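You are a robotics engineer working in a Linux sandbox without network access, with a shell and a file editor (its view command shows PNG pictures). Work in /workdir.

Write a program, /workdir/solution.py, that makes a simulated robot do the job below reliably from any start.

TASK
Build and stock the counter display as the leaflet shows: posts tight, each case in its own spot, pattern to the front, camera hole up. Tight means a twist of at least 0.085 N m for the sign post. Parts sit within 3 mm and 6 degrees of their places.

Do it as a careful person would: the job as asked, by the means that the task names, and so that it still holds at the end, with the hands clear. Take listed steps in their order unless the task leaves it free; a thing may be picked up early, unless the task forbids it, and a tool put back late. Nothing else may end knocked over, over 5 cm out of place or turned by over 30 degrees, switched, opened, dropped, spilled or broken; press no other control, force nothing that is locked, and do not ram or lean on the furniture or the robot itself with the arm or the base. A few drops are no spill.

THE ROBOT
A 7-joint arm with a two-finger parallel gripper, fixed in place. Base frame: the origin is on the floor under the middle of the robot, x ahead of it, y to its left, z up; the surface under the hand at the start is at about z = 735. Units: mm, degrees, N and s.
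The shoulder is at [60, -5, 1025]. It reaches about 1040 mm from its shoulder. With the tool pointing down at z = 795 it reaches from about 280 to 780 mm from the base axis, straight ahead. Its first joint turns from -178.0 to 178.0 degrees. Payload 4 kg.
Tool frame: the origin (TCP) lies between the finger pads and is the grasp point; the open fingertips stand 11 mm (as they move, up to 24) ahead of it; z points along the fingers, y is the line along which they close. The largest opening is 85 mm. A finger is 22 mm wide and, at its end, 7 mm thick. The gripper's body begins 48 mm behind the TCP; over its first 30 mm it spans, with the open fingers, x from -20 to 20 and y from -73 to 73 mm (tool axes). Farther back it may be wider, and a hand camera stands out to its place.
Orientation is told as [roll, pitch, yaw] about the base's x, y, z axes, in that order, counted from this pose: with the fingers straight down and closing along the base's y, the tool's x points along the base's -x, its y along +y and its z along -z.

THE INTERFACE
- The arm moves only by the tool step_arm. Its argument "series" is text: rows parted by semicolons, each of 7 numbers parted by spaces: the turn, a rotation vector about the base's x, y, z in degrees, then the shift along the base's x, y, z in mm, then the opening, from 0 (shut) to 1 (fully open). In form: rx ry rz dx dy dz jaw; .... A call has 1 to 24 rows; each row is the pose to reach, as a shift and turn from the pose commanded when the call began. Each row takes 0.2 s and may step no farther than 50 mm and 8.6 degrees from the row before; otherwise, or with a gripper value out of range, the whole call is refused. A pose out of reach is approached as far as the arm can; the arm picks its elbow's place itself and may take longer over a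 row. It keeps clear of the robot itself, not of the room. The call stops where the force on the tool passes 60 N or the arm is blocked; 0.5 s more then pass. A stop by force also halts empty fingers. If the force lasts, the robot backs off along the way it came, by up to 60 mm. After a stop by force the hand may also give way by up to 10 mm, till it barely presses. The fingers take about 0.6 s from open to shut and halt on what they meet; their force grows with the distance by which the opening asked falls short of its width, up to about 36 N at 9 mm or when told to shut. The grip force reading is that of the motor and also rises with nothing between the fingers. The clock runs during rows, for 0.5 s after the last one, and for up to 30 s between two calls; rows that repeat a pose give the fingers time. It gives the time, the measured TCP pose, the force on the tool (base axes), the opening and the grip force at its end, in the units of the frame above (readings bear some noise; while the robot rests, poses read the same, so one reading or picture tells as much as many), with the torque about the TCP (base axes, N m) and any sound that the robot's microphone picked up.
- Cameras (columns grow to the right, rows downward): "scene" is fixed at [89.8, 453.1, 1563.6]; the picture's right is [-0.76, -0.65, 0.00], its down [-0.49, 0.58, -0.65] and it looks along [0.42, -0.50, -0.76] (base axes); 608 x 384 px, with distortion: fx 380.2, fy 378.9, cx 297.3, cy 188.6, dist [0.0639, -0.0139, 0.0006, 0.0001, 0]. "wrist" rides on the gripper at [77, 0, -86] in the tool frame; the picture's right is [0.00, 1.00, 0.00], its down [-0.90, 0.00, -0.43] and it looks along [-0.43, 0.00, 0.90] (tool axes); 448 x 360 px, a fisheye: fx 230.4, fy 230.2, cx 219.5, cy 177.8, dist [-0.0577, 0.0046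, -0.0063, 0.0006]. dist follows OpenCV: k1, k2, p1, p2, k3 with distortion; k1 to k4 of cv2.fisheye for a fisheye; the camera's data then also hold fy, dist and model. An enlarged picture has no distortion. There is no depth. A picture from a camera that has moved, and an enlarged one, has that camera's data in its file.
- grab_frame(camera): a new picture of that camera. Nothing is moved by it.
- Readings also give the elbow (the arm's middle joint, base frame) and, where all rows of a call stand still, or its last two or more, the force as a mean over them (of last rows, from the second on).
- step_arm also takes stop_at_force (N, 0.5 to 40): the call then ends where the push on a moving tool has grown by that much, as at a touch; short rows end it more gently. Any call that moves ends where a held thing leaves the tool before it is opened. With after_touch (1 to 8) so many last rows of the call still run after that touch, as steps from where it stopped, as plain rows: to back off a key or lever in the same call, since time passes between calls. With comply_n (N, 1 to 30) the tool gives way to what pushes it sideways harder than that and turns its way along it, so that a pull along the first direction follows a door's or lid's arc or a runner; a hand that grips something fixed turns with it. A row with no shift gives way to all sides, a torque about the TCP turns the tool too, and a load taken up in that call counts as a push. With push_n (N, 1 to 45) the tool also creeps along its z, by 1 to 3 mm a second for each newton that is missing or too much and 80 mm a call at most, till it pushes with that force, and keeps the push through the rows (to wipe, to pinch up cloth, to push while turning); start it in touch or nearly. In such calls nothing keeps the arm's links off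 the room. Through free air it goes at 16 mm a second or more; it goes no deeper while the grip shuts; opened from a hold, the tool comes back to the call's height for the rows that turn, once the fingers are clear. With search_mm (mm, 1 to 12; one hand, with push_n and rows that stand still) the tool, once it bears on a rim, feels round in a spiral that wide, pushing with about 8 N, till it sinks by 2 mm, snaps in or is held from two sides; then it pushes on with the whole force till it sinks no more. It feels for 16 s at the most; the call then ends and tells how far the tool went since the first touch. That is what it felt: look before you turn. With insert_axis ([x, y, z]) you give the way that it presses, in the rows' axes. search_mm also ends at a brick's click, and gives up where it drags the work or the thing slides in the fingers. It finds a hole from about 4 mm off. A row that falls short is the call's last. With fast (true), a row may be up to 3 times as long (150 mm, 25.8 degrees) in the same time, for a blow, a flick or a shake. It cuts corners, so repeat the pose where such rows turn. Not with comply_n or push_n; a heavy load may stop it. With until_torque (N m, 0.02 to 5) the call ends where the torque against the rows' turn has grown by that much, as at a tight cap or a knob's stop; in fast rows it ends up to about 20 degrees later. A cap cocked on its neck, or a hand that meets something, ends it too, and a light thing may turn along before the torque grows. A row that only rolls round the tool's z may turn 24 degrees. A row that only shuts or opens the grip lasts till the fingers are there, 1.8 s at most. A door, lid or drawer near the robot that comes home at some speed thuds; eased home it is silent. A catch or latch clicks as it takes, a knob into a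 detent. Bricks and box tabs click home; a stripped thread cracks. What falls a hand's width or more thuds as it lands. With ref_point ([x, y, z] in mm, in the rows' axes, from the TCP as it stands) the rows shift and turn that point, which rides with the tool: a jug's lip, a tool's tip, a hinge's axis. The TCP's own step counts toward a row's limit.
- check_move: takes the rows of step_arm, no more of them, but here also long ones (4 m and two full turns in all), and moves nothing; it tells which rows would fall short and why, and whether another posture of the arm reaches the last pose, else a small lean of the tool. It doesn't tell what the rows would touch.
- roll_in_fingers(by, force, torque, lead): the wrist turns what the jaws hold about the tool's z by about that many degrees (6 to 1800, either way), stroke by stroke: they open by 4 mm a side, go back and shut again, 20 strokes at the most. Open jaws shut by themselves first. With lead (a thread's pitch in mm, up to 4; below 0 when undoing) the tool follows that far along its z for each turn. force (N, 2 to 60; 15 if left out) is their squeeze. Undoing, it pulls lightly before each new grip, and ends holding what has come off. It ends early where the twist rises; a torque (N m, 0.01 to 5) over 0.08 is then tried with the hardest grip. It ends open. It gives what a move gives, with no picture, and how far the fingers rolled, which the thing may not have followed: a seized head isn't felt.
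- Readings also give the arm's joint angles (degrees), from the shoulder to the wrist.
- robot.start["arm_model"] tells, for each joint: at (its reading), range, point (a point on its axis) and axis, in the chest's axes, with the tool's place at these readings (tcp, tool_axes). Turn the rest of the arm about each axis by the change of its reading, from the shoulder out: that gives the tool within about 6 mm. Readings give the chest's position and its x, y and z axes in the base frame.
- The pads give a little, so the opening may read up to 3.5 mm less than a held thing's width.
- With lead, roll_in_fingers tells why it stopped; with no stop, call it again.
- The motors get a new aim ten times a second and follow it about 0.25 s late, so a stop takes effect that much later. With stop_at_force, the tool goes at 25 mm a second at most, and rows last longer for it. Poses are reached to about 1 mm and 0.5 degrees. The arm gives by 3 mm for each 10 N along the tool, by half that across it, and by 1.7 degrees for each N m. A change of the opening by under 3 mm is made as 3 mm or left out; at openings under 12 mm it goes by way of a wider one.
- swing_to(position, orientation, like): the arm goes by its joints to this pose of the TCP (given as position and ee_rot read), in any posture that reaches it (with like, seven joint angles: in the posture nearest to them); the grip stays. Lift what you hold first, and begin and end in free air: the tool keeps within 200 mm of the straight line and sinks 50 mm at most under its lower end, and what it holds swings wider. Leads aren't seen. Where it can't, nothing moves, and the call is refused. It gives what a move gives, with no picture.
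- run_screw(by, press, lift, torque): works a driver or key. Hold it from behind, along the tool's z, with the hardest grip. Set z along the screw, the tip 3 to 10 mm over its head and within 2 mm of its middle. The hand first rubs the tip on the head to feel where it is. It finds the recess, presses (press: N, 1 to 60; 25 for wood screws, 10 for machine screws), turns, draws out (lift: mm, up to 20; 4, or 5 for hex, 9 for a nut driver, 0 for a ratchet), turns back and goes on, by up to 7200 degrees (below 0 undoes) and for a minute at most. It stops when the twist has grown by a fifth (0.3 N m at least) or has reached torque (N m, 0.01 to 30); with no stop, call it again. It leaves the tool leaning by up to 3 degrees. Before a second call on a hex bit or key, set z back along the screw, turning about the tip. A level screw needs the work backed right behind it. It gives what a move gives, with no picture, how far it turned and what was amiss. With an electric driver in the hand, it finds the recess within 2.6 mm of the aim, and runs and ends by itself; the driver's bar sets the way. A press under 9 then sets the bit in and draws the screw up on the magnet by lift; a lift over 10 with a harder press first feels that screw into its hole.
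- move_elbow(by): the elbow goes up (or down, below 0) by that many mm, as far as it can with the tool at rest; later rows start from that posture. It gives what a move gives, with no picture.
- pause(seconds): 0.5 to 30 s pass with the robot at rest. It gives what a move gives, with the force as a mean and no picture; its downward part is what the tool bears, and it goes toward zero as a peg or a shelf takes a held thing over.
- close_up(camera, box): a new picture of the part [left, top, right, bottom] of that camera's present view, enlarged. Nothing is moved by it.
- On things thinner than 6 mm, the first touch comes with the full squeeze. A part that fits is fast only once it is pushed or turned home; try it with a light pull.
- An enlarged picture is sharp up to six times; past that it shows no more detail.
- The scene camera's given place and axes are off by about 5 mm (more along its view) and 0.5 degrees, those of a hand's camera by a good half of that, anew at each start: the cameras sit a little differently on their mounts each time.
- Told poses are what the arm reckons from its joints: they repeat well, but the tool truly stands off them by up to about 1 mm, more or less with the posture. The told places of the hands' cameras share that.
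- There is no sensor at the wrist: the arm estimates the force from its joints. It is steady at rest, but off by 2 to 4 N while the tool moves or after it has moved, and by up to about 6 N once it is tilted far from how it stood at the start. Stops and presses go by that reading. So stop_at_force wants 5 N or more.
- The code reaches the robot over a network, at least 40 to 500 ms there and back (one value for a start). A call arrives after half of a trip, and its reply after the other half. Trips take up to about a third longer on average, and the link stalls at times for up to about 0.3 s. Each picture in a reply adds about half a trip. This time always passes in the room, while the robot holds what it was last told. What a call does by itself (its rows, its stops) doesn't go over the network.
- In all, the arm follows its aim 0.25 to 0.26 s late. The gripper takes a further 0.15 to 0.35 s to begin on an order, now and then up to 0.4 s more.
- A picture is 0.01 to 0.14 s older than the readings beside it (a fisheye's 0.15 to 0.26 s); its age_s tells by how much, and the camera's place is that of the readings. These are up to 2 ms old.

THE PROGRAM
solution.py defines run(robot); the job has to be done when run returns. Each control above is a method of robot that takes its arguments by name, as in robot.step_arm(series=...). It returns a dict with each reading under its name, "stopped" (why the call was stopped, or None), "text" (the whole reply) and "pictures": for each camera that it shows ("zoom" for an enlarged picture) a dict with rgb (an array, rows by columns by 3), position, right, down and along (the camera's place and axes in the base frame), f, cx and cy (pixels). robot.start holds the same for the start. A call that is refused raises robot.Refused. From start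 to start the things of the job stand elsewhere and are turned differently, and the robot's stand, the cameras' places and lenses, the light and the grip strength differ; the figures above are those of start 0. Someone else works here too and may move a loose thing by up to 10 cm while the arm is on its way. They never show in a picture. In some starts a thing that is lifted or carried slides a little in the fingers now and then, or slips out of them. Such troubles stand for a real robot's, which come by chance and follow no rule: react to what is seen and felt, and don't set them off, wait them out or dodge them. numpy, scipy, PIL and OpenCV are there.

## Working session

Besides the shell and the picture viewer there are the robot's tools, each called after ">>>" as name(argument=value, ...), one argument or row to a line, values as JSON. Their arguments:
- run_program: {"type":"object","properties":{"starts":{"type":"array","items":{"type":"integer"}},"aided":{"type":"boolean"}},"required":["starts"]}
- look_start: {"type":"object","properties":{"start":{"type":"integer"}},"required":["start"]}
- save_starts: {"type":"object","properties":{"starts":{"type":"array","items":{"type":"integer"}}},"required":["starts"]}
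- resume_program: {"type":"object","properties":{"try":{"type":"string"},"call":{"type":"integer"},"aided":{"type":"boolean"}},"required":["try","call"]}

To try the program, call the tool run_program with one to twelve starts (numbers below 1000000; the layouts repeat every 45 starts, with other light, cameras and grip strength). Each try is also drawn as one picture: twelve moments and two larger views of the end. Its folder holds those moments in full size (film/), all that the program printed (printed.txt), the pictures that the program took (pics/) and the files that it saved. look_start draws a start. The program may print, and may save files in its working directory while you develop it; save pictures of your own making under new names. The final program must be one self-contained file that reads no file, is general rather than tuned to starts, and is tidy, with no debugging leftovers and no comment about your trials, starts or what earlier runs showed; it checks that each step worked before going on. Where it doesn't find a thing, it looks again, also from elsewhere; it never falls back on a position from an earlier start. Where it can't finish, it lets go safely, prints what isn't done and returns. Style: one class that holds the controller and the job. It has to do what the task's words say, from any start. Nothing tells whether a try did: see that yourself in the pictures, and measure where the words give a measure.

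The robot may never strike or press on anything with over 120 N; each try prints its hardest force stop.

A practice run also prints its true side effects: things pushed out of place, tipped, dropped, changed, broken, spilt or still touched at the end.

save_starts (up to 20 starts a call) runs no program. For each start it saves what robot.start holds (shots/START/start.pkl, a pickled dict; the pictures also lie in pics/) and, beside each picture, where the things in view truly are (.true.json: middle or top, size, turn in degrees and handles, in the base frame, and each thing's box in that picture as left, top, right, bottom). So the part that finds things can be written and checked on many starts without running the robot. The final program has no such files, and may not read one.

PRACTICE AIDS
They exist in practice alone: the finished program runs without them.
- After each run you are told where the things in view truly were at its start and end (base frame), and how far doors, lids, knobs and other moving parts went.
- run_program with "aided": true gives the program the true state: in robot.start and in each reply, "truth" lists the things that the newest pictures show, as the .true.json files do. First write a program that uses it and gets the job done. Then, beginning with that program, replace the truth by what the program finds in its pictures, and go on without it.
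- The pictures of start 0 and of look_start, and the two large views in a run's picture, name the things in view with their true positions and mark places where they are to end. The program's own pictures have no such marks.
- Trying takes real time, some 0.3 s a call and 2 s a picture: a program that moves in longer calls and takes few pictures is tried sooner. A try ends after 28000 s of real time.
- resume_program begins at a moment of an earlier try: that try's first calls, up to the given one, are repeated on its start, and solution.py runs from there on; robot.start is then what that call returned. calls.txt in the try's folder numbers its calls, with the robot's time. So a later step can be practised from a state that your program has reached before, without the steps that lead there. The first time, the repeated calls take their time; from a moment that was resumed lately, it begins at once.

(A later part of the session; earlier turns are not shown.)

```bash
cd /workdir/dev/src; cat c_vision.py d_job.py
```

```text
# ---------------------------------------------------------------- pictures

def project(view, points):
    local = apply(inv(view.camera), points)
    off = np.hypot(local[..., 0], local[..., 1]) + 1e-9
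    if view.dist is None:
        scale = 1 / np.maximum(local[..., 2], 1e-3)
    else:
        slant = np.arctan2(off, local[..., 2])
        bent = np.minimum(slant, 1.2) ** 2
        scale = slant * np.polyval(np.r_[view.dist[::-1], 1], bent) / off
    return view.centre + view.focal * local[..., :2] * scale[..., None]


def inside(view, pixels, margin=3):
    return ((pixels > margin) & (pixels < np.array(view.image.shape[1::-1]) - 1 - margin)).all(-1)


def sample(image, pixels):
    return cv2.remap(image, np.clip(pixels, -9, 999).astype(np.float32), None, cv2.INTER_CUBIC,
                     borderMode=cv2.BORDER_REPLICATE)


def tinted(colours, name):
    red, green, blue = np.moveaxis(np.log(np.maximum(colours, 0) + 8), -1, 0)
    r0, r1, b0, b1 = TINTS[name]
    return (r0 < red - green) & (red - green < r1) & (b0 < blue - green) & (blue - green < b1) & (green > 3.4)


def favour(view, colour):
    """How much an edge counts at each pixel: most beside the colour that is looked for."""
    if colour not in view.maps:
        wanted = cv2.morphologyEx(tinted(view.image, colour).astype(np.float32), cv2.MORPH_OPEN, np.ones((2, 2)))
        view.maps[colour] = 0.25 + 0.75 * cv2.dilate(wanted, np.ones((7, 7)))
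    return view.maps[colour]


def plan_view(view, level, middle, reach, cell):
    """The picture as it would lie on a level plane, and where it covers that plane."""
    ticks = np.arange(-round(reach / cell), round(reach / cell) + 1) * cell
    x, y = np.meshgrid(middle[0] + ticks, middle[1] + ticks)
    pixels = project(view, np.dstack([x, y, np.full_like(x, level)]))
    return sample(view.image, pixels), inside(view, pixels, 1)


def spot(view, face, colour, foot, middle, reach, count):
    """Likely poses of an upright part, from the colour and the four sides of its top face."""
    cell = float(np.clip(face[1] / 8, 1.3, 3.0))
    image, covered = plan_view(view, foot + face[2], middle, reach + face[0], cell)
    image = cv2.GaussianBlur(image, (0, 0), 0.7)
    slopes = [cv2.Sobel(np.log(np.maximum(image, 0) + 25), -1, *d) / 8 for d in ((1, 0), (0, 1))]
    layers = np.dstack([dot(slopes[0], slopes[0]), dot(slopes[1], slopes[1]), dot(*slopes), tinted(image, colour)])
    layers = (layers * covered[..., None]).astype(np.float32)
    size, mid = len(layers), len(layers) // 2
    long, short = round(face[0] / cell), round(face[1] / cell)
    peaks = []
    for yaw in np.arange(0, 180, np.clip(130 / long, 2.5, 6)):
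        back = cv2.getRotationMatrix2D((mid, mid), float(yaw), 1.0)
        xx, yy, xy, tint = cv2.split(cv2.warpAffine(layers, back, (size, size)))
        c, s = back[0, :2]
        along = np.sqrt(np.abs(c * c * xx + s * s * yy + 2 * c * s * xy))
        across = np.sqrt(np.abs(xx + yy - along ** 2))
        sides = []
        for own, other, axis, offset, span in ((along, across, 1, long, (1, 2 * short - 1)),
                                               (across, along, 0, short, (2 * long - 1, 1))):
            edge = np.maximum(own - 1.5 * other, 0)
            edge = cv2.blur(cv2.dilate(edge / (edge + 0.03), np.ones((3, 3))), span)
            sides += [np.roll(edge, offset * side, axis) for side in SIDES]
        score = (np.prod(np.array(sides) + 0.1, 0) ** 0.25 - 0.1) * cv2.blur(tint, (2 * long - 1, 2 * short - 1))
        for row, column in np.argwhere((score == cv2.dilate(score, np.ones((7, 7)))) & (score > 0.22)):
            place = back[:, :2].T @ (column - mid, row - mid) * cell
            peaks.append((score[row, column], *(place + middle[:2]), yaw))
    found = []
    for _, x, y, yaw in sorted(peaks, reverse=True):
        if len(found) < count and all(norm(other[:2, 3] - (x, y)) > face[1] + 3 for other in found):
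            found.append(pose((x, y, foot), yaw * UP))
    return found


def edge_profiles(view, points, tangents, reach, colour):
    """Edge strength in the picture across each model edge, and the way in which a point's pixel moves."""
    pixels = project(view, points)
    along = unit(project(view, points + 0.05 * tangents) - pixels)
    across = along[:, ::-1] * (1, -1)
    slope = np.stack([dot(project(view, points + 0.05 * axis) - pixels, across) / 0.05 for axis in np.eye(3)], 1)
    ticks = np.arange(-2 * reach - 3, 2 * reach + 4) / 2
    line = pixels[:, None] + ticks[:, None] * across[:, None]
    colours = np.mean([sample(view.image, line + k * along[:, None]) for k in (-2, -0.7, 0.7, 2)], 0)
    strength = norm(colours[:, 4:] - colours[:, :-4], axis=2) / 2
    left, mid, right = strength[:, :-2], strength[:, 1:-1], strength[:, 2:]
    peak = (mid >= left) & (mid > right) & (mid > 1.8) & inside(view, line[:, 3:-3], 1)
    offsets = ticks[3:-3] + 0.25 * (left - right) / np.minimum(left - 2 * mid + right, -1e-6)
    return peak * mid * sample(favour(view, colour), line[:, 3:-3]) ** 2, offsets, slope


def nearest_edges(view, points, tangents, gate, colour):
    """For each model point: how far off (mm) the picture's edge lies, which way, and how surely."""
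    scale = view.focal[0] / norm(points - view.camera[:3, 3], axis=1)
    gates = np.maximum(gate * scale, 1.3)
    peaks, offsets, slope = edge_profiles(view, points, tangents, int(gates.max() * 1.5) + 1, colour)
    votes = np.sqrt(peaks) * np.exp(-(offsets / gates[:, None]) ** 2) * (np.abs(offsets) < 1.5 * gates[:, None])
    best = np.arange(len(points)), votes.argmax(1)
    gain = norm(slope, axis=1)
    trust = (votes[best] > 0) * peaks[best] / (peaks[best] + 3) / (0.12 ** 2 + (0.3 / gain) ** 2)
    return offsets[best] / gain, slope / gain[:, None], trust, gates / gain


def leverage(frame, points, directions):
    """How far the points move along their directions for each shift and turn of a frame."""
    local = directions @ frame[:3, :3]
    return np.c_[local, np.radians(np.cross(apply(inv(frame), points), local))]


def rarity(rows, weights):
    """What each point counts for by how few others tell what it tells."""
    rare = weights * dot(rows @ inv(rows.T @ (rows * weights[:, None]) + 0.01 * np.eye(rows.shape[1])), rows)
    return rare / rare.sum()


def importance(rows, weights):
    """What each point counts for: half by its length of edge, half by its rarity."""
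    return (weights / weights.sum() + rarity(rows, weights)) / 2


def robust_step(rows, offsets, trust, gates, lines, so_far, spread):
    """The least-squares step that brings the edges together, heedless of stray matches.

    Light on a bevel shifts a whole edge, so the points of one line are allowed a common error.
    """
    step, prior = np.zeros(len(spread)), 1 / np.array(spread, float) ** 2
    table, owner = np.c_[rows, offsets], np.eye(lines.max() + 1)[lines]
    for power in (1, 1, 2, 2):
        weights = trust / (1 + (2.5 * (rows @ step - offsets) / gates) ** 2) ** power
        weighted = table * weights[:, None]
        common = owner.T @ weighted
        sums = table.T @ weighted - common.T @ (common / (weights @ owner + BEVEL ** -2)[:, None])
        step = np.linalg.solve(sums[:-1, :-1] + np.diag(prior), sums[:-1, -1] - prior * so_far)
    return step


def edge_maps(view, radius, colour):
    """For each of eight directions, the strongest edge of that direction within a radius of each pixel."""
    if 0 not in view.maps:
        dx, dy = (cv2.Sobel(view.image, -1, *d) / 8 for d in ((1, 0), (0, 1)))
        xx, yy, xy = dot(dx, dx), dot(dy, dy), dot(dx, dy)
        turns = np.arange(8, dtype=np.float32)[:, None, None] * np.float32(np.pi / 4)
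        across = np.sqrt(np.abs((xx + yy - (xx - yy) * np.cos(turns)) / 2 - xy * np.sin(turns)))
        strength = np.maximum(across - np.roll(across, 4, 0) - 0.5, 0)
        view.maps[0] = strength / (strength + 5)
    if (radius, colour) not in view.maps:
        square = np.ones((2 * (radius // 2) + 1,) * 2)
        view.maps[radius, colour] = np.array([cv2.GaussianBlur(cv2.dilate(layer, square), (0, 0), radius / 2)
                                              for layer in view.maps[0] * favour(view, colour)])
    return view.maps[radius, colour]


def edge_score(view, points, tangents, frame, spread, colour):
    """A function that tells how well each of many moves, in units of the spread, puts the points on edges."""
    points, tangents = points[::len(points) // 350 + 1], tangents[::len(points) // 350 + 1]
    pixels = project(view, points)
    along = unit(project(view, points + 0.05 * tangents) - pixels)
    layers = np.rint(np.arctan2(along[:, 1], along[:, 0]) * 8 / np.pi).astype(int) % 8
    motion = np.array([project(view, apply(frame @ pose(step[:3], step[3:]) @ inv(frame), points)) - pixels
                       for step in np.diag(spread) / 10]) * 10
    scale = np.sqrt((motion ** 2).sum(axis=(0, 2)).mean())
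    counts = importance(dot(motion, along[:, ::-1] * (1, -1)).T, np.full(len(points), 0.01 / len(points)))

    def score(tries, width):
        maps = edge_maps(view, 2 ** int(np.clip(np.log2(0.4 * width * scale), 0, 4)), colour)
        at = np.clip(np.rint(pixels + np.tensordot(tries, motion, 1)), 0, np.array(maps.shape[:0:-1]) - 1).astype(int)
        return maps[layers, at[..., 1], at[..., 0]] @ counts

    return score


def wide_step(scores):
    """The move that scores best, out of many tried in ever narrower clouds."""
    chance, best = np.random.default_rng(0), np.zeros((1, 6))
    for width in (1.3, 0.6, 0.3, 0.15, 0.07):
        tries = np.vstack([best, best[chance.integers(len(best), size=1500)] + width * chance.normal(size=(1500, 6))])
        merit = np.mean([score(tries, width) for score in scores], 0) - 0.003 * dot(tries, tries)
        best = tries[np.argsort(-merit)[:int(200 * width)]]
    return best[0]


# ---------------------------------------------------------------- the job

def handling(depth, entry, shallower=(0,), turns=(0, 180), yaws=(0, 180), offsets=(0,), leans=(0,), cants=(0,), shorts=(0.4,),
             pick_cants=(0,), squeeze=12.0, play=9.0, bias=0.0, dip=0.0, wobble=0.4, aside=0.0):
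    """How a kind of part may be held and set down.

    depth, shallower: how far the fingertips reach below its top, and how much less will do.
    entry: how far above its seat it meets its pins or slot.
    turns: the ways round in which it fits. yaws, offsets, leans: of the hand on the part.
    cants, shorts: how far it may be tipped, and how far above its seat it may be, when it is let go.
    play: how far short of that it may stop and still be safe in its seat.
    bias: how far behind the middle of its slot it enters best. dip: how far the end under the camera leads.
    wobble: how far it may tip or twist between the pads. aside: how far it waits from a seat that it would hide.
    """
    return SimpleNamespace(**locals())


def both_ways(*values):
    return (0, *values, *(-value for value in values))


HANDLING = {
    'post': handling(36, 14, shallower=(0, -70), turns=range(0, 360, 15), yaws=range(0, 360, 30), leans=(*both_ways(6, 12, 18), -45)),
    'riser': handling(20, 7, yaws=(0, 90, 180, 270), leans=(*both_ways(10, 20), -45)),
    'shelf': handling(8.3, 7, shallower=(0, 3), offsets=both_ways(12, 24, 50, 80), leans=both_ways(6), pick_cants=both_ways(3, 6)),
    'holder': handling(20, 7, shallower=(0, 7), offsets=both_ways(12, 24), leans=both_ways(7, 14, 22),
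                       cants=both_ways(4, 8, 10, 12)),
    'sign': handling(22, 22, turns=(0,), leans=both_ways(8, 16), aside=22.0),
    'case': handling(22, 18, turns=(0,), offsets=(33,), leans=both_ways(7, 14, 21), cants=both_ways(2, 3.5, 5, 6),
                     shorts=(1, 5), play=3.5, bias=-0.7, dip=4.5, wobble=2.0),
    'card': handling(16, SLOT_DEPTH, turns=(0,), yaws=(90, 270), leans=both_ways(17, 22, 28, 36, 44),
                     cants=both_ways(3, 6), shorts=(1.5,), squeeze=2.0),
}


def leaflet():
    """The leaflet's steps: kind, colour, seat on the plinth, and the earlier steps whose parts carry it."""
    steps = []

    def entry(kind, colour, place, on=(), yaw=0):
        return SimpleNamespace(kind=kind, colour=colour, seat=pose(place, yaw * UP), on=list(on),
                               part=None, done=kind == 'slot', tries=TRIES, turned=0.0)

    def add(*facts, **more):
        steps.append(entry(*facts, **more))
        return steps[-1]

    deck = RISER_TOP + SHELF_TOP
    posts = [add('post', None, (POST_X * side, POST_ROW, 0)) for side in SIDES]
    risers = [add('riser', 'white', (RISER_X * side, BACK_ROW, 0), yaw=90) for side in SIDES]
    shelf = add('shelf', 'wood', (0, BACK_ROW, RISER_TOP), risers)
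    back = [add('holder', 'purple', (x, BACK_ROW, deck), [shelf]) for x in COLUMNS]
    front = [add('holder', 'purple', (x, FRONT_ROW, 0)) for x in COLUMNS]
    add('sign', 'purple', (0, POST_ROW, SHOULDER), posts)
    for holder, colour in zip(back + front, CASE_COLOURS):
        add('case', colour, holder.seat[:3, 3] + HOLDER_FLOOR * UP, [holder])
    for side, colour in zip(SIDES, ('yellow', 'red')):
        slot = entry('slot', None, (CARD_X * side, CARD_ROW, 0))
        add('card', colour, slot.seat[:3, 3] - SLOT_DEPTH * UP, [slot])
    return steps


CASE_COLOURS = ('teal', 'orange', 'yellow', 'white', 'blue', 'green')
# What the tray holds, on its own pins and in its own slots.
TRAY = [('post', None, pose((-80, 60, 0))), ('post', None, pose((-20, 60, 0))),
        ('sign', 'purple', pose((60, 0, 0), -90 * UP)),
        ('card', 'yellow', pose((-55, -75, -SLOT_DEPTH))), ('card', 'red', pose((-55, -25, -SLOT_DEPTH)))]
RACK = [('case', None, pose((0, y, -15))) for y in RACK_ROWS]
LOOSE = {'shelf': ('wood', 1), 'riser': ('white', 2), 'holder': ('purple', 6)}
# How far a part may be off from where it is expected: shifts and turns in its own frame.
SPREADS = {'post': (1, 1, 0.7, 0.7, 0.7, 0.01), 'sign': (1.5, 1.5, 1, 1.5, 0.2, 1), 'card': (1.5, 1.5, 1, 4, 0.2, 1),
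           'case': (1.5, 1.5, 0.8, 2, 0.1, 1), 'riser': (2, 2, 2, 2, 2, 2), 'shelf': (2, 2, 1.5, 0.3, 0.5, 1),
           'holder': (2.5, 2.5, 3, 2.5, 2.5, 2)}
STAND_SPREAD = (1.5, 1.5, 0.5, 0.03, 0.03, 0.5)
PATCHES = [*product((300, 0, -300), [-120], [0]), *product((-300, 0, 300), [160], [0])]
TRIES = 7
LET_GO = 7.0
PITCH, TIGHT = 1.25, 0.125
NUDGES = [(0, 0), (0, 0), (0, -0.9), (0, 0.9), (1.2, 0), (-1.2, 0), (0, -1.7), (0, 1.7), (2.5, 0), (-2.5, 0)]
PARKING = list(product(range(-240, 241, 60), (-140, -180)))
# How far a held part may have slid down and swung, the likeliest first.
SLIDES = sorted(product(range(0, 29, 7), both_ways(3, 6, 10, 15)), key=lambda slide: slide[0] + 2 * abs(slide[1]))
HARD = 150.0
SURVEY_LEVEL = 1100.0
LOOK_LEANS = [(0, 0)] + [lean for by in (15, -15, 30, -30) for lean in ((by, 0), (0, by))]
GOOD_FIT, SURE_FIT, CLEAR_FIT = 0.6, 0.76, 0.82
```

```bash
cd /workdir/dev/src; cat e_class.py
```

```text
class DisplayBuilder:
    """The controller and the job. A step that goes wrong raises RuntimeError and is tried again."""

    def __init__(self, robot):
        self.robot = robot
        self.reading = robot.start
        self.opening = FULL_OPENING
        self.steps = leaflet()
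        self.parts = []
        self.plinth = self.tray = self.rack = self.held = None
        self.deck = MAT + 18
        self.grip = self.source = np.eye(4)
        self.width = 0.0
        self.misses = []
        self.upset = self.reviewed = False
        self.keep_out = [box((-1500, -1500, 0), (1500, 1500, MAT))]
        points = np.array(robot.start['arm_model']['point'])
        self.shoulder = robot.start['chest position'] + np.r_[points[0, :2], points[1, 2]] @ robot.start['chest axes']
        self.keep_out.append(box(self.shoulder - (50, 50, 400), self.shoulder + 50))
        self.mount_error = np.eye(4)
        self.lens = self.as_view(robot.start['pictures']['wrist'])
        self.mount = inv(self.tool) @ self.lens.camera

    # ------------------------------------------------------------ the arm

    @property
    def tool(self):
        turn = Rotation.from_euler('xyz', self.reading['ee_rot'], degrees=True).as_rotvec(degrees=True)
        return pose(self.reading['position'], turn) @ DOWN

    def bearing(self, points):
        offset = points - self.shoulder
        return np.degrees(np.arctan2(offset[..., 1], offset[..., 0]))

    def posture(self, tools):
        """Joint angles with the elbow up, and the strain: 0 for an easy pose, over 1 for one out of reach."""
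        pointing = tools[..., :3, 2]
        wrist = tools[..., :3, 3] - WRIST * pointing
        line, reach = unit(wrist - self.shoulder), norm(wrist - self.shoulder, axis=-1, keepdims=True)
        out = np.clip((UPPER_ARM ** 2 - FOREARM ** 2 + reach ** 2) / (2 * reach), -UPPER_ARM, UPPER_ARM)
        upper = out * line + np.sqrt(UPPER_ARM ** 2 - out ** 2) * unit(UP - line * line[..., 2:])
        fore = wrist - self.shoulder - upper
        bend = angle(fore, pointing)
        roll = np.degrees(np.arctan2(dot(fore, tools[..., :3, 1]), dot(fore, tools[..., :3, 0])))
        pitch = angle(upper, UP) * np.sign(dot(upper[..., :2], line[..., :2]))
        joints = np.stack([self.bearing(wrist), pitch, 0 * bend, angle(upper, fore), 0 * bend, bend, roll], -1)
        reach = reach[..., 0]
        strain = np.max([(258 - reach) / 20, (reach - 700) / 28, (bend - 104) / 10, (np.abs(roll) - 155) / 18], 0)
        return joints, np.maximum(strain, 0)

    def unwound(self, tool, roll=None):
        """A tool pose's coordinates, with the yaw counted as the last joint has to turn for it."""
        joints = self.posture(tool)[0]
        return coordinates(tool, joints[0] + 180 + (joints[6] if roll is None else roll))

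    def here(self):
        return self.unwound(self.tool, self.reading['joint angles'][6])

    def command(self, name, **arguments):
        try:
            self.reading = getattr(self.robot, name)(**arguments)
        except self.robot.Refused as refusal:
            raise RuntimeError(f'{name} was refused: {refusal}') from None
        stop = self.reading['stopped']
        if self.held is not None and (self.reading['grip_width'] < self.opening + 0.8 or 'left the tool' in (stop or '')):
            self.held.pose, self.held.lost = self.tool @ self.grip, True
            self.held = None
            raise RuntimeError('the part slipped out')
        return stop

    def send(self, shifts, turns, **options):
        rows = [(*turn, *shift, self.opening / FULL_OPENING) for shift, turn in zip(shifts, turns)]
        return self.command('step_arm', series=';'.join(' '.join(f'{v:.3f}' for v in row) for row in rows), **options)

    def follow(self, start, goal, pace, **options):
        """Goes straight from one set of coordinates to another, at about pace mm a row. Tells what stopped it."""
        rows = max(norm((goal - start)[:3]) / pace, norm((goal - start)[3:]) / min(5.0, 0.4 * pace))
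        legs = int(rows / 21) + 1
        share = np.linspace(0, 1, int(rows / legs) + 2)
        if not options:
            share = share ** 2 * (3 - 2 * share)
        for leg in range(legs):
            tools = tool_pose(start + np.outer((leg + np.r_[share, 1, 1]) / legs, goal - start))
            stop = self.send(tools[1:, :3, 3] - tools[0, :3, 3], turn_of(tools[1:] @ inv(tools[0])), **options)
            if stop:
                return stop
        return None

    def slide(self, goal, pace=8.0, **options):
        """A short straight move. Tells what stopped it."""
        start = self.here()
        return self.follow(start, coordinates(goal, start[5]), pace, **options)

    def move(self, goal, pace=8.0):
        """A short straight move that nothing should stop."""
        stop = self.slide(goal, pace)
        if stop:
            raise RuntimeError(f'a move was stopped: {stop}')

    def trim(self, goal):
        """Comes down to a pose, always by the same run-up, until the lag of the joints is allowed for."""
        point = (0, 0, 0) if self.held is None else self.grip[:3, 3]
        aside = unit(np.cross(UP, goal[:3, 3] - self.shoulder))
        run_up = np.outer((1.5, 1.5, 0, 0, 0, 0, 0, 0), aside) + np.outer((8, 8, 7, 5, 3, 1.5, 0, 0), UP)
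        self.move(raised(goal, 8))
        for repeat in range(5):
            miss = apply(goal, point) - apply(self.tool, point)
            if repeat and norm(miss[:2]) < 0.35:
                break
            stop = self.send(miss + run_up, 0 * run_up)
            if stop:
                raise RuntimeError(f'a move was stopped: {stop}')

    def sink(self, goal, pace, force):
        """Goes down to a pose, or until a touch, with no turn. Tells how far above it the tool stays."""
        point = (0, 0, 0) if self.held is None else self.grip[:3, 3]
        way = apply(goal, point) - apply(self.tool, point)
        shares = np.r_[np.linspace(0, 1, min(int(norm(way) / pace), 21) + 2)[1:], 1]
        self.send(np.outer(shares, way), np.zeros((len(shares), 3)), stop_at_force=force)
        return (self.tool - goal)[2, 3]

    def set_jaws(self, opening):
        self.opening = float(np.clip(opening, 0, FULL_OPENING))
        self.send(np.zeros((2, 3)), np.zeros((2, 3)))

    # ------------------------------------------------------------ routes

    def obstacles(self, *but):
        boxes = [moved(part.pose, part.shape.boxes) for part in self.parts
                 if not any(part is other for other in but)]
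        return np.concatenate([self.keep_out, *boxes])

    def load(self):
        """The boxes that ride on the tool."""
        hand = hand_boxes(self.reading['grip_width'])
        return hand if self.held is None else np.concatenate([hand, moved(self.grip, self.held.shape.boxes)])

    def waypoints(self, start, goal):
        """The two ends, points over them and nearer to the arm, and points before the display."""
        points = [start, goal]
        places = [] if self.plinth is None else apply(self.plinth.pose, list(product((-260, 0, 260), (-130, -200), [0])))
        places = [np.r_[place[:2], max(start[2], goal[2]) + rise] for place in places for rise in (0, 60, 160)]
        for end, rise, pull in product((start, goal), (0, 25, 50, 90, 140, 200, 270, 350), (0, 80)):
            places.append(end[:3] + rise * UP + pull * unit((self.shoulder - end[:3]) * (1, 1, 0)))
        points += [np.r_[place, (start + share * (goal - start))[3:]] for place in places for share in (0, 0.5, 1)]
        points = np.array(points)
        return points[np.sort(np.unique(points.round(1), axis=0, return_index=True)[1])]

    def best_route(self, start, goal):
        """The corners of the cheapest free way, or None. A leg is checked only once a way wants to use it."""
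        load, obstacles = self.load(), self.obstacles(self.held)
        ends = tool_pose([start, goal])
        end_gaps = clearance(ends, load, obstacles)
        least_gap = min(4.0, end_gaps.min() - 0.5)
        most_strain = max(1.0, self.posture(ends)[1].max() + 0.05)

        def tolls(coords):
            tools = tool_pose(coords)
            gaps, strain = clearance(tools, load, obstacles), self.posture(tools)[1]
            allowed = (gaps >= least_gap) & (strain <= most_strain)
            return np.where(allowed, 0.15 * (25 - gaps) ** 2 + 300 * np.maximum(-gaps, 0) + 15 * strain ** 2, np.inf)

        points = self.waypoints(start, goal)
        points = points[np.isfinite(tolls(points))]
        lengths = norm((points[:, None] - points) * (1, 1, 1, 3, 3, 1), axis=2)
        costs = 25 + lengths * (1.1 + np.add.outer(*[tolls(points)] * 2) / 40)
        checked, best, best_cost = set(), None, np.inf
        for turn in range(1500 if end_gaps[1] > -3 else 0):
            totals, before = dijkstra(costs, indices=1, return_predecessors=True)
            if totals[0] >= best_cost or (best is not None and turn > 80):
                break
            way = [0]
            while way[-1] != 1:
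                way.append(before[way[-1]])
            for a, b in {tuple(sorted(leg)) for leg in zip(way, way[1:])} - checked:
                toll = tolls(np.linspace(points[a], points[b], int(lengths[a, b] / 10) + 2)).sum()
                costs[a, b] = costs[b, a] = 25 + lengths[a, b] + toll
                checked.add((a, b))
            if costs[way[:-1], way[1:]].sum() < best_cost - 1e-6:
                best, best_cost = points[way], costs[way[:-1], way[1:]].sum() - 1e-6
        return best

    def travel(self, goal):
        """Goes to a pose by a route that keeps the hand and what it holds clear of the bench."""
        start, goal = self.here(), self.unwound(goal)
        if norm(goal - start) < 0.3:
            return
        way = self.best_route(start, goal)
        if way is None:
            raise RuntimeError('there is no free route')
        for corner in way[1:]:
            stop = self.follow(coordinates(self.tool, start[5]), corner, 30.0 if self.held is None else 18.0)
            if stop:
                raise RuntimeError(f'the way was stopped: {stop}')
            start = corner
            if abs(self.reading['joint angles'][2]) > 30 and abs(self.reading['joint angles'][6]) < 140:
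                self.command('move_elbow', by=150)

    def raise_elbow(self):
        """Rises over the bench and takes up the posture that the planning assumes."""
        self.move(raised(self.tool, max(0.0, SURVEY_LEVEL + 20 - self.tool[2, 3])), 25.0)
        bearing = float(self.bearing(self.tool[:3, 3]))
        for aside, reach, roll in product((0, 20, -20), (400, 450), (0, 60, -60, 120, -120)):
            if abs(self.reading['joint angles'][2]) < 20 and self.reading['joint angles'][1] > 0:
                return
            place = apply(pose(self.shoulder, (bearing + aside) * UP), (reach, 0, SURVEY_LEVEL + 20 - self.shoulder[2]))
            yaw = (bearing + aside + roll) % 360 - 180
            with suppress(RuntimeError):
                self.command('swing_to', position=place.tolist(), orientation=[0.0, 0.0, yaw],
                             like=self.posture(tool_pose((*place, 0, 0, yaw)))[0].tolist())

    # ------------------------------------------------------------ looking

    def as_view(self, picture):
        left, _, right = np.linalg.svd(np.c_[picture['right'], picture['down'], picture['along']])
        told = pose(picture['position'])
        told[:3, :3] = left @ right
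        return SimpleNamespace(
            tool=self.tool, told=told, camera=told @ self.mount_error, centre=np.array([picture['cx'], picture['cy']]),
            focal=np.array([picture['f'], picture.get('fy', picture['f'])]),
            dist=np.array(picture['dist']) if picture.get('model') == 'fisheye' else None,
            image=cv2.GaussianBlur(np.asarray(picture['rgb'], np.float32), (0, 0), 0.7), maps={},
            hand=moved(self.tool, hand_boxes(self.reading['grip_width'])))

    def wide_view(self):
        return self.as_view(self.robot.grab_frame(camera='wrist')['pictures']['wrist'])

    def close_view(self, points, margin=10):
        """A close-up that takes in the points."""
        self.lens.camera = self.tool @ self.mount @ self.mount_error
        pixels = project(self.lens, points)
        size = np.array(self.lens.image.shape[1::-1])
        half = np.clip(np.ptp(np.clip(pixels, 0, size), axis=0).max() / 2 + margin, 38, 125)
        middle = np.clip((pixels.min(0) + pixels.max(0)) / 2, half + 1, size - half - 1)
        frame = np.r_[middle - half, middle + half].astype(int).tolist()
        return self.as_view(self.robot.close_up(camera='wrist', box=frame)['pictures']['zoom'])

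    def vantage(self, point, distance, used=(), level=0.0, subject=None):
        """A free pose nearby from which the camera looks down on a point, away from the used poses."""
        eye_in_tool, obstacles = self.mount[:3, 3], self.obstacles(self.held)
        options = []
        for yaw, lean, stretch in product(range(0, 360, 30), LOOK_LEANS, (1, 1.2, 1.5, 1.9)):
            tool = tool_pose((0, 0, 0, *lean, yaw))
            sight = pose(turn=(0, -10, 0))[:3, 2] * distance * stretch
            tool[:3, 3] = point - tool[:3, :3] @ (eye_in_tool + sight)
            options.append((tool, 0.6 * norm(lean) + 40 * (stretch - 1)))
        tools, costs = map(np.array, zip(*options))
        joints, strain = self.posture(tools)
        eyes = (tools @ self.mount)[:, :3, 3]
        costs += 0.08 * np.abs(joints[:, 6] - self.reading['joint angles'][6]) + 0.3 * angle(eyes - point, UP)
        costs += 30 * strain ** 2 + 1e3 * (strain > 0.8) + 1e3 * (tools[:, 2, 3] < level)
        costs += 1e3 * (clearance(tools, self.load(), obstacles) < 20)
        costs += 60 * hidden(eyes, point + 5 * UP, self.obstacles(self.held, subject), 4.0)
        for other in used:
            costs += np.maximum(30 - angle(eyes - point, (other @ self.mount)[:3, 3] - point), 0) * 3
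        if costs.min() >= 1e3:
            raise RuntimeError('there is no place to look from')
        return tools[costs.argmin()]

    def outline(self, view, members, change):
        """Points, tangents, weights and line numbers of the members' edges that the view shows."""
        eye, found, strangers = view.camera[:3, 3], [], self.obstacles(*members)[1:]
        for number, part in enumerate(members):
            frame, edges = change @ part.pose, part.shape.edges
            sight = unit(apply(inv(frame), eye) - edges[:, 0])
            one, other = dot(sight, edges[:, 2]) > 0.07, dot(sight, edges[:, 3]) > 0.07
            fold = dot(edges[:, 2], edges[:, 3])
            facing = np.where((fold < 0.8) | (fold > 0.99999), one | other, one ^ other)
            edges, lines = edges[facing], part.shape.lines[facing] * len(members) + number
            points = apply(frame, edges[:, 0])
            shown = inside(view, project(view, points), 5) & ~hidden(points, eye, view.hand, 1.0)
            shown &= ~hidden(points, eye, moved(frame, part.shape.boxes), -0.2, True)
            others = [moved(change @ other.pose, other.shape.boxes) for other in members if other is not part]
            shown &= ~hidden(points, eye, np.concatenate([strangers, *others]), -0.7)
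            found.append(np.c_[points, edges[:, 1] @ frame[:3, :3].T, 0 * lines + part.shape.step / 15, lines][shown])
        found = np.vstack(found)
        stride = len(found) // 700 + 1
        return found[::stride, :3], found[::stride, 3:6], found[::stride, 6] * stride, found[::stride, 7]

    def fit(self, views, members, spread, about=None, search=True):
        """The move that lays the members' edges on the views, and the share of the edges that it found.

        The edges of a held part count by what they tell of a slide between the pads.
        """
        frame = members[0].pose if about is None else about
        spread, total = np.array(spread, float), np.zeros(6)
        colour = members[0].colour if len(members) == 1 and members[0].colour != 'wood' else None
        back = inv(frame)
        outlines = [(view, *self.outline(view, members, np.eye(4))[:2]) for view in views if search]
        scores = [edge_score(*outline, frame, spread, colour) for outline in outlines if len(outline[1]) > 12]
        if scores:
            total = wide_step(scores) * spread
        change = frame @ pose(total[:3], total[3:]) @ back
        outlines = [(view, inv(change), *self.outline(view, members, change)) for view in views]
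        outlines = [outline for outline in outlines if len(outline[2]) > 12]
        if not outlines:
            return np.eye(4), 0.0
        lines = np.concatenate([outline[5] * len(outlines) + k for k, outline in enumerate(outlines)])
        lines = np.unique(lines, return_inverse=True)[1]
        for gate in (1.6, 1.0, 0.7, 0.5, 0.5):
            matches = []
            for view, undo, points, tangents, weights, _ in outlines:
                points, tangents = apply(change @ undo, points), tangents @ (change @ undo)[:3, :3].T
                offsets, directions, trust, gates = nearest_edges(view, points, tangents, gate, colour)
                matches.append((leverage(change @ frame, points, directions), offsets, trust * weights, gates))
            rows, offsets, trust, gates = map(np.concatenate, zip(*matches))
            total += robust_step(rows, offsets, trust, gates, lines, total, spread)
            change = frame @ pose(total[:3], total[3:]) @ back
        weights = np.concatenate([outline[4] for outline in outlines])
        counts = rarity(rows[:, ::2], weights) if members[0] is self.held else importance(rows, weights)
        return change, float(counts @ ((trust > 0) & (np.abs(offsets) < 0.8 * gates)))

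    def family(self, part):
        """The part and all that it carries."""
        return [part] + [member for other in self.parts if other.carrier is part for member in self.family(other)]

    def shift(self, part, change):
        for member in self.family(part):
            member.pose = change @ member.pose

    def measure(self, part, views, *spreads, least=GOOD_FIT, search=True):
        """Brings a part's pose up to date if the views show it, searching ever wider while the fit is poor."""
        change, share = np.eye(4), -1.0
        for spread in spreads:
            if share < CLEAR_FIT:
                wider = self.fit(views, [part], spread, search=search)
                change, share = wider if wider[1] > share + 0.06 else (change, share)
        if share >= least:
            self.shift(part, change)
        return share >= least
```

```bash
cd /workdir/dev/src; cat f_1find.py f_2plan.py
```

```text
    # ------------------------------------------------------------ finding things

    @staticmethod
    def new_part(kind, colour, place, carrier=None):
        return SimpleNamespace(kind=kind, colour=colour, shape=SHAPES[kind], pose=place, carrier=carrier,
                               share=0.0, lost=False)

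    def new_stand(self, kind, place, contents):
        """The tray or the rack, and after it the parts that stand in it."""
        stand = self.new_part(kind, 'wood', place)
        return [stand] + [self.new_part(name, colour, place @ spot_, stand) for name, colour, spot_ in contents]

    def forget(self, part):
        self.parts = [other for other in self.parts if other is not part]

    def loose(self, kind):
        """The parts of a kind that stand upright by themselves."""
        return [part for part in self.parts if part.kind == kind and part.carrier is None and part.pose[2, 2] > 0.995
                and part is not self.held and not part.lost]

    def surest(self, view, options, spread=(3, 3, 3, 0.7, 0.7, 2.5)):
        """Of several guesses, each a list of parts, the one that fits the view best, moved to fit."""
        for members in options:
            change, share = self.fit([view], members, spread)
            for part in members:
                part.pose, part.share = change @ part.pose, share
        best = max(options, key=lambda members: members[0].share, default=None)
        return best if best and best[0].share >= SURE_FIT else None

    def find_plinth(self, view, middle, reach):
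        guesses = spot(view, SHAPES['plinth'].face, 'wood', self.deck, middle, reach, 3)
        best = self.surest(view, [[self.new_part('plinth', 'wood', guess @ pose(turn=turn * UP))]
                                  for guess in guesses for turn in (0, 180)])
        return best and best[0]

    def find_tray(self, view, middle, reach):
        guesses = spot(view, SHAPES['tray'].face, 'wood', self.deck - 2, middle, reach, 2)
        best = self.surest(view, [self.new_stand('tray', guess @ pose(turn=turn * UP), TRAY)
                                  for guess in guesses if norm((guess - self.plinth.pose)[:2, 3]) > 170
                                  for turn in (0, 90, 180, 270)])
        if best:
            self.tray = best[0]
            self.parts += best
            self.shift(self.tray, levelled(self.tray.pose, self.deck - 2) @ inv(self.tray.pose))
            leaflet_stand = box((-170, 0, 0), (230, 40, 305))[None]
            self.keep_out += list(moved(self.tray.pose @ pose((0, 150, -22), (-25, 0, 0)), leaflet_stand))

    def find_rack(self, view, middle, reach):
        """Finds the rack by one of its cases, trying that case in each slot."""
        for colour in ('teal', 'green', 'blue', 'yellow', 'orange'):
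            for guess in spot(view, SHAPES['case'].face, colour, MAT + 6, middle, reach, 1):
                if guess[:3, 1] @ self.plinth.pose[:3, 1] < 0:
                    guess = guess @ pose(turn=180 * UP)
                options = [self.new_stand('rack', guess @ inv(slot), RACK) for _, _, slot in RACK]
                self.surest(view, options, (5, 5, 3, 0.4, 0.4, 2.5))
                for members in sorted(options, key=lambda members: -members[0].share):
                    if members[0].share >= SURE_FIT and self.name_cases(view, members[1:]):
                        self.rack = members[0]
                        self.parts += members
                        return

    @staticmethod
    def name_cases(view, cases):
        """Names the cases by the colours of their tops. Tells whether each colour was there."""
        top = np.array(list(product(np.linspace(-30, 30, 13), (-3, 0, 3), [148])))
        colours = sample(view.image, np.array([project(view, apply(case.pose, top)) for case in cases]))
        votes = np.array([tinted(colours, name).mean(1) for name in CASE_COLOURS])
        names, columns = linear_sum_assignment(-votes)
        for name, column in zip(CASE_COLOURS, columns):
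            cases[column].colour = name
        return votes[names, columns].min() > 0.3

    @staticmethod
    def settle(part):
        """Stands a loose part level on the mat or the bench, if it is nearly so."""
        height = part.pose[2, 3]
        level = MAT if height > (MAT + BENCH) / 2 else BENCH
        if part.kind in LOOSE and angle(part.pose[:3, 2], UP) < 1.5 and abs(height - level) < 3:
            part.pose = levelled(part.pose, np.clip(height, level - 1.8, level + 1.2), part.shape.face[2])

    def find_loose(self, view, middle, reach, kinds=LOOSE):
        """Follows the loose parts round a place, forgets those that are gone and takes note of new ones."""
        for kind in kinds:
            for part in self.loose(kind):
                if norm(part.pose[:2, 3] - middle[:2]) < reach:
                    shown = len(self.outline(view, [part], np.eye(4))[0])
                    if shown > 60 and not self.measure(part, [view], SPREADS[kind], least=SURE_FIT):
                        self.forget(part)
                    self.settle(part)
        for kind in kinds:
            colour, count = LOOSE[kind]
            missing = count - sum(part.kind == kind for part in self.parts)
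            guesses = spot(view, SHAPES[kind].face, colour, MAT, middle, reach, count + 3) if missing > 0 else []
            fresh = [[self.new_part(kind, colour, guess)] for guess in guesses]
            self.surest(view, fresh, SPREADS[kind] + np.array((1, 1, 0, 0, 0, 1)))
            for part, in sorted(fresh, key=lambda members: -members[0].share):
                free = clearance(part.pose[None], part.shape.boxes, self.obstacles(self.held)[1:])[0] > -4
                if part.share >= SURE_FIT and free and missing > 0:
                    self.settle(part)
                    self.parts.append(part)
                    missing -= 1

    def calibrate(self):
        """Finds how the camera truly sits on the hand, from views of the plinth all round."""
        sights = []
        for height, roll, lean in ((270, 0, 0), (180, -95, 0), (180, 95, 0), (230, 0, 24), (230, 0, -20)):
            bearing = self.bearing(self.plinth.pose[:3, 3])
            tool = tool_pose((*(self.plinth.pose[:3, 3] + height * UP), *pose(turn=bearing * UP)[:2, 0] * lean,
                              bearing + 180 + roll))
            self.travel(tool)
            view = self.close_view(apply(self.plinth.pose, self.plinth.shape.corners))
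            change, share = self.fit([view], [self.plinth], (5, 5, 5, 1.5, 1.5, 1.5))
            if share < SURE_FIT:
                return False
            points = self.outline(view, [self.plinth], change)[0][::6]
            sights.append((view, apply(inv(change @ self.plinth.pose), points), project(view, points)))

        def misses(x):
            for view, _, _ in sights:
                view.camera = view.told @ pose(x[:3], x[3:6])
            place = self.plinth.pose @ pose(x[6:9], x[9:])
            return np.concatenate([(project(view, apply(place, points)) - pixels).ravel()
                                   for view, points, pixels in sights] + [x / (5, 5, 5, .5, .5, .5, 9, 9, 9, 2, 2, 2)])

        best = least_squares(misses, np.zeros(12))
        self.mount_error = pose(best.x[:3], best.x[3:6])
        place = self.plinth.pose @ pose(best.x[6:9], best.x[9:])
        self.deck = place[2, 3]
        self.plinth.pose = levelled(place, self.deck)
        return np.sqrt(np.mean(best.fun ** 2)) < 1.0

    def start_up(self):
        """Finds the plinth, looking round the bench if need be, and calibrates the camera on it."""
        self.raise_elbow()
        bearing = self.bearing(self.tool[:3, 3])
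        for aside in (0, 0, 35, -35, 70, -70, 0):
            place = apply(pose(self.shoulder, (bearing + aside) * UP), (420, 0, SURVEY_LEVEL + 20 - self.shoulder[2]))
            self.travel(tool_pose((*place, 0, 0, bearing + aside + 180)))
            self.plinth = self.find_plinth(self.wide_view(), place, 450)
            if self.plinth:
                self.parts = [self.plinth]
                self.travel(pose((self.plinth.pose - self.tool)[:3, 3] * (1, 1, 0)) @ self.tool)
                if self.calibrate():
                    for slot in (step.on[0] for step in self.steps if step.kind == 'card'):
                        slot.part = self.new_part('slot', None, self.plinth.pose @ slot.seat, self.plinth)
                        self.parts.append(slot.part)
                    return
                self.move(raised(self.tool, SURVEY_LEVEL - self.tool[2, 3]), 25.0)
        raise RuntimeError('the plinth was not found')

    def find_again(self, stand):
        """Looks from well above for the plinth, the tray or the rack, which someone may have moved."""
        used = []
        for _ in range(3):
            used.append(self.vantage(stand.pose[:3, 3], 420, used, SURVEY_LEVEL - 30, stand))
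            self.travel(used[-1])
            view, known = self.wide_view(), stand.pose
            for reaches in ([3], [20, 6, 3], [60, 20, 6, 3]):
                for reach in reaches:
                    change, share = self.fit([view], self.family(stand), (reach, reach, 0.1, 0.01, 0.01, reach / 5))
                    self.shift(stand, change)
                if share >= GOOD_FIT and self.measure(stand, [view], STAND_SPREAD, least=0.68):
                    return
                self.shift(stand, known @ inv(stand.pose))
        raise RuntimeError(f'the {stand.kind} was not found')

    def fallen_poses(self, part, views, middle, reach):
        """Guesses at a lost part: where it was, in a seat or a slot, or lying any way up on the mat or a stand."""
        guesses = [part.pose] + [self.plinth.pose @ step.seat for step in self.steps if step.kind == part.kind]
        guesses += [stand.pose @ place for stand, contents in ((self.tray, TRAY), (self.rack, RACK))
                    for kind, _, place in contents if kind == part.kind]
        for top in AXES:
            rest = resting(part.shape, top)
            face = apply(rest, part.shape.corners).max(0)
            for view, level in product(views, (MAT, self.deck) if face[2] < 100 else ()):
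                guesses += [guess @ pose(turn=turn * UP) @ rest for turn in (0, 180)
                            for guess in spot(view, face, part.colour, level, middle, reach, 4)]
        centre = part.shape.corners.mean(0)
        known = [apply(other.pose, centre) for other in self.parts if other.kind == part.kind]
        return [guess for guess in guesses if norm((apply(guess, centre) - middle)[:2]) < reach + 60
                and all(norm((apply(guess, centre) - place)[:2]) > 12 for place in known)]

    def find_lost(self, part):
        """Looks for a lost part from two sides, first round where it was and then patch by patch."""
        last = np.r_[apply(part.pose, part.shape.corners.mean(0))[:2], self.deck]
        level = self.deck + 40 + min(norm(np.ptp(part.shape.corners, axis=0)), 260)
        used = []
        for middle, distance in [(last, 260), (last, 420)] + [(patch, 420) for patch in apply(self.plinth.pose, PATCHES)]:
            views = []
            for _ in range(2):
                with suppress(RuntimeError):
                    used.append(self.vantage(middle, distance, used[-3:], level, part))
                    self.travel(used[-1])
                    views.append(self.close_view(middle + ring(0.55 * distance, 0), 0))
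            self.forget(part)
            found = self.likeliest(part, views, self.fallen_poses(part, views, middle, distance / 2))
            self.parts.append(part)
            if found is not None:
                part.pose, part.carrier, part.lost = found, None, False
                return self.settle(part)
        raise RuntimeError('the part was not found')

    def likeliest(self, part, views, guesses):
        """The pose that explains the most edges in the views, if it fits well. Better guesses are worked out further."""
        size = np.ptp(part.shape.corners, axis=0)
        spread = np.r_[np.maximum(size / 25, 4), np.minimum(900 / np.hypot(np.roll(size, 1), np.roll(size, 2)), 12)]
        options = [self.new_part(part.kind, part.colour, guess) for guess in guesses]
        for scale, kept in ((1.0, 10), (0.7, 5), (0.3, 1)):
            for option in options:
                middle = option.pose @ pose(part.shape.corners.mean(0))
                change, option.share = self.fit(views, [option], scale * spread, about=middle)
                option.pose = change @ option.pose
                gap = clearance(option.pose[None], part.shape.boxes, self.obstacles()[1:])[0]
                sunk = gap < (-4 if part.kind in (*LOOSE, 'post') else -19)
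                option.share -= 0.3 * (sunk or apply(option.pose, part.shape.edges[:, 0])[:, 2].min() < BENCH - 4)
                length = sum(self.outline(view, [option], np.eye(4))[2].sum() for view in views)
                option.merit = (option.share - 0.5) * length * (1 + 0.05 * option.pose[2, 2])
            options = sorted(options, key=lambda option: -option.merit)[:kept]
        return options[0].pose if options and options[0].share >= 0.7 else None

    def complete(self):
        counts = [sum(part.kind == kind for part in self.parts) >= count for kind, (_, count) in LOOSE.items()]
        return all(counts) and self.tray is not None and self.rack is not None

    def survey(self, enough):
        """Looks over the bench, patch by patch and then from other sides, until enough is known."""
        used = {}
        for patch in PATCHES * 3:
            if enough():
                return True
            middle = apply(self.plinth.pose, patch)
            with suppress(RuntimeError):
                tool = self.vantage(middle, 400, used.setdefault(patch, []), SURVEY_LEVEL - 30)
                used[patch].append(tool)
                if self.tray is None and self.tool[2, 3] < SURVEY_LEVEL - 40:
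                    self.move(raised(self.tool, SURVEY_LEVEL - self.tool[2, 3]), 25.0)
                self.travel(tool)
                if self.tray is None or self.rack is None:
                    view = self.wide_view()
                    if self.tray is None:
                        self.find_tray(view, middle, 260)
                    if self.rack is None:
                        self.find_rack(view, middle, 260)
                self.find_loose(self.close_view(middle + ring(200, 0), 0), middle, 220)
        return enough()

    # ------------------------------------------------------------ choosing grips

    def seat(self, step):
        """Where a step's part belongs, following the play of the parts that carry it."""
        seat = self.plinth.pose @ step.seat
        if not step.on:
            return seat
        ends = np.outer(SIDES, (SHAPES[step.kind].face[0], 0, 0))
        carriers = step.on[0], step.on[-1]
        ends = np.array([apply(inv(seat) @ on.part.pose @ inv(on.seat) @ step.seat, end)
                         for on, end in zip(carriers, ends)])
        return seat @ pose(ends.mean(0) * (1, 1, 0), np.degrees((ends[1] - ends[0])[1] / norm(ends[1] - ends[0])) * UP)

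    def difficulty(self, tools, width, *but):
        """The cost of working at each tool pose and of rising from it: near things and near the arm's limits."""
        tools = np.concatenate([raised(tools, by) for by in (0, 14, 32)])
        pins = [moved(part.pose, part.shape.pins) for part in self.parts if not any(part is other for other in but)]
        obstacles = np.concatenate([self.obstacles(*but)[1:], *pins])
        gaps = clearance(tools, hand_boxes(width + LET_GO), obstacles, 12.0).reshape(3, -1).min(0)
        strain = self.posture(tools)[1].reshape(3, -1).max(0)
        beyond = (strain > 1) | (angle(tools[:len(gaps), :3, 2], -UP) > 57)
        return 0.25 * (12 - gaps) ** 2 + 60 * np.maximum(1 - gaps, 0) + 20 * strain ** 2 + 500 * beyond

    def best_placing(self, step, part, hold, width):
        """The cost of the best way to set a part down, and the part's poses in the seat as it enters and ends."""
        rule = HANDLING[step.kind]
        turn, cant, short = np.array(list(product(rule.turns, rule.cants, rule.shorts))).T
        tipped = pose(turn=np.outer(cant, unit(np.cross(hold[:3, 1], UP))))
        lift = short + width / 2 * np.abs(np.sin(np.radians(cant)))
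        aside = tipped[:, :3, 2] * (1, 1, 0) * (rule.entry - lift[:, None]) / 2
        round_ = pose(turn=np.outer(turn, UP))
        corner = pose((np.sign(hold[0, 3]) * (part.shape.face[0] - CORNER), 0, CORNER))
        tipped = tipped @ corner @ pose(turn=(0, np.sign(hold[0, 3]) * rule.dip, 0)) @ inv(corner)
        enter = round_ @ pose((0, rule.bias, rule.entry)) @ tipped
        end = round_ @ pose(np.outer(lift, UP) - aside) @ tipped
        tools = self.seat(step) @ end @ hold
        costs = self.difficulty(tools, width, part) + 0.8 * np.abs(cant) + 0.6 * short
        if step.kind == 'post':
            costs += 0.1 * np.abs(self.posture(tools)[0][:, 6] - 40)
        best = costs.argmin()
        return costs[best], SimpleNamespace(enter=enter[best], end=end[best], round=round_[best])

    def best_parking(self, part, top, hold, width):
        """The cost of the best way to lay a part on the mat with one of its axes up, and the tool pose for it."""
        x, y, yaw = np.array([(*place, yaw) for place in PARKING for yaw in range(0, 360, 30)]).T
        places = self.plinth.pose @ pose(np.c_[x, y, 0 * x + MAT - self.deck], np.outer(yaw, UP))
        places = places @ resting(part.shape, top)
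        costs = self.difficulty(places @ hold, width, part) + 1e3 * (lowest(places @ hold, hand_boxes(width)) < MAT)
        costs += 10 * (25 - clearance(places, part.shape.boxes, self.obstacles(part)[1:]))
        costs += 0.05 * norm((places - self.plinth.pose)[:, :2, 3], axis=1)
        return costs.min(), places[costs.argmin()] @ hold

    def reaching(self, part, holds, width):
        """The tool poses for some holds, raised to clear what the part lies on, and their costs."""
        tools, hand = part.pose @ holds, np.concatenate([hand_boxes(width), hand_boxes(width + 13)])
        lifts = np.maximum(lowest(part.pose, part.shape.boxes) + 1.7 - lowest(tools, hand), 0)
        tools = pose(np.outer(lifts, UP)) @ tools
        lever = norm((tools @ (0, 0, fingertip(width), 1))[:, :2] - apply(part.pose, part.shape.corners.mean(0))[:2], axis=1)
        costs = self.difficulty(tools, width + 4, part) + lifts + 0.08 * lever + (lever / 20) ** 2
        costs += 1e3 * ((lifts > 9) | (clearance(tools, hand_boxes(width)[12:], moved(part.pose, part.shape.boxes)) < 2))
        for miss in self.misses:
            costs += 40 * (norm((tools - miss)[:, :3] * (30, 30, 30, 1), axis=(1, 2)) < 10)
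        return tools, costs + 0.004 * np.abs(self.posture(tools)[0][:, 6] - self.reading['joint angles'][6])

    def direct_grips(self, step, part):
        """Ways to take a part straight to its seat, each with a function that tells the cost of the rest."""
        rule, face = HANDLING[part.kind], part.shape.face
        cants = np.array(rule.pick_cants, float)
        for yaw, offset, lean, less in product(rule.yaws, rule.offsets, rule.leans, rule.shallower):
            width = 2 * face[1 if yaw % 180 == 0 else 0]
            height = face[2] - rule.depth + less + 11 * abs(np.sin(np.radians(lean)))
            grasp = pose(height * UP, yaw * UP) @ DOWN @ pose((offset, 0, 0))
            wrist = pose(turn=(0, lean, 0)) @ pose(-fingertip(width) * UP)
            tools, costs = self.reaching(part, grasp @ pose(turn=np.outer(cants, AXES[0])) @ wrist, width)
            costs += 2.5 * np.abs(cants) - 0.04 * offset + 0.2 * abs(lean) + max(2 * less, -0.05 * less)
            hold = inv(part.pose) @ tools[0]
            yield SimpleNamespace(cost=costs.min(), tool=tools[costs.argmin()], hold=hold, width=width, slack=3.0,
                                  rest=partial(self.best_placing, step, part, hold, width), parks=False)

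    def parking_grips(self, part):
        """Ways to move a part to a free spot on the mat, as much nearer to upright as one grip allows."""
        points, up = part.shape.edges[:, 0], part.pose[2, :3]
        middle, size = (points.min(0) + points.max(0)) / 2, np.ptp(points, axis=0)
        turns_left = [0 if top[2] == 1 else 1 if 0 < np.abs(np.cross(top, UP)) @ size < 70 else 2 for top in AXES]
        for across in (axis for axis in AXES if abs(axis) @ size < 70 and abs(axis @ up) < 0.7):
            width, down = abs(across) @ size, -unit(up - across * (across @ up))
            grasp = pose(middle)
            grasp[:3, :3] = np.c_[np.cross(across, down), across, down]
            length, _, height = size @ np.abs(grasp[:3, :3]) / 2
            offset, depth, lean, cant = np.array(list(product(
                both_ways(0.35 * length, 0.7 * length), (min(2 * height - 8, 26), min(height, 13)),
                both_ways(15, 30, 45), both_ways(10, 20, 30)))).T
            holds = grasp @ pose(np.c_[offset, 0 * offset, depth - height], np.outer(lean, AXES[1]))
            holds = holds @ pose(turn=np.outer(cant, AXES[0])) @ pose(-fingertip(width) * UP)
            tools, costs = self.reaching(part, holds, width)
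            costs += HARD + 0.1 * np.abs(lean) + 1.5 * np.abs(cant) + (26 - depth)
            for k, (top, left) in product(np.argsort(costs), zip(AXES, turns_left)):
                hold = inv(part.pose) @ tools[k] @ pose(turn=(-cant[k], 0, 0))
                if hold[:3, 2] @ top < -0.55 and across @ top == 0 and costs[k] < 3 * HARD:
                    yield SimpleNamespace(cost=costs[k] + 60 * left, tool=tools[k], hold=hold, width=width, parks=True,
                                          slack=3 + abs(cant[k]) / 3, rest=partial(self.best_parking, part, top, hold, width))

    def best_grip(self, step, part):
        """The cheapest way to take a part: its cost, the tool pose, the hold and the width between the pads."""
        best = SimpleNamespace(cost=np.inf)
        for plans in (self.direct_grips(step, part), self.parking_grips(part) if part.kind in LOOSE else ()):
            for plan in sorted(plans, key=lambda plan: plan.cost) if best.cost > HARD else ():
                if plan.cost < best.cost:
                    cost, plan.end = plan.rest()
                    plan.cost += cost
                    best = plan if plan.cost < best.cost else best
        return best
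```

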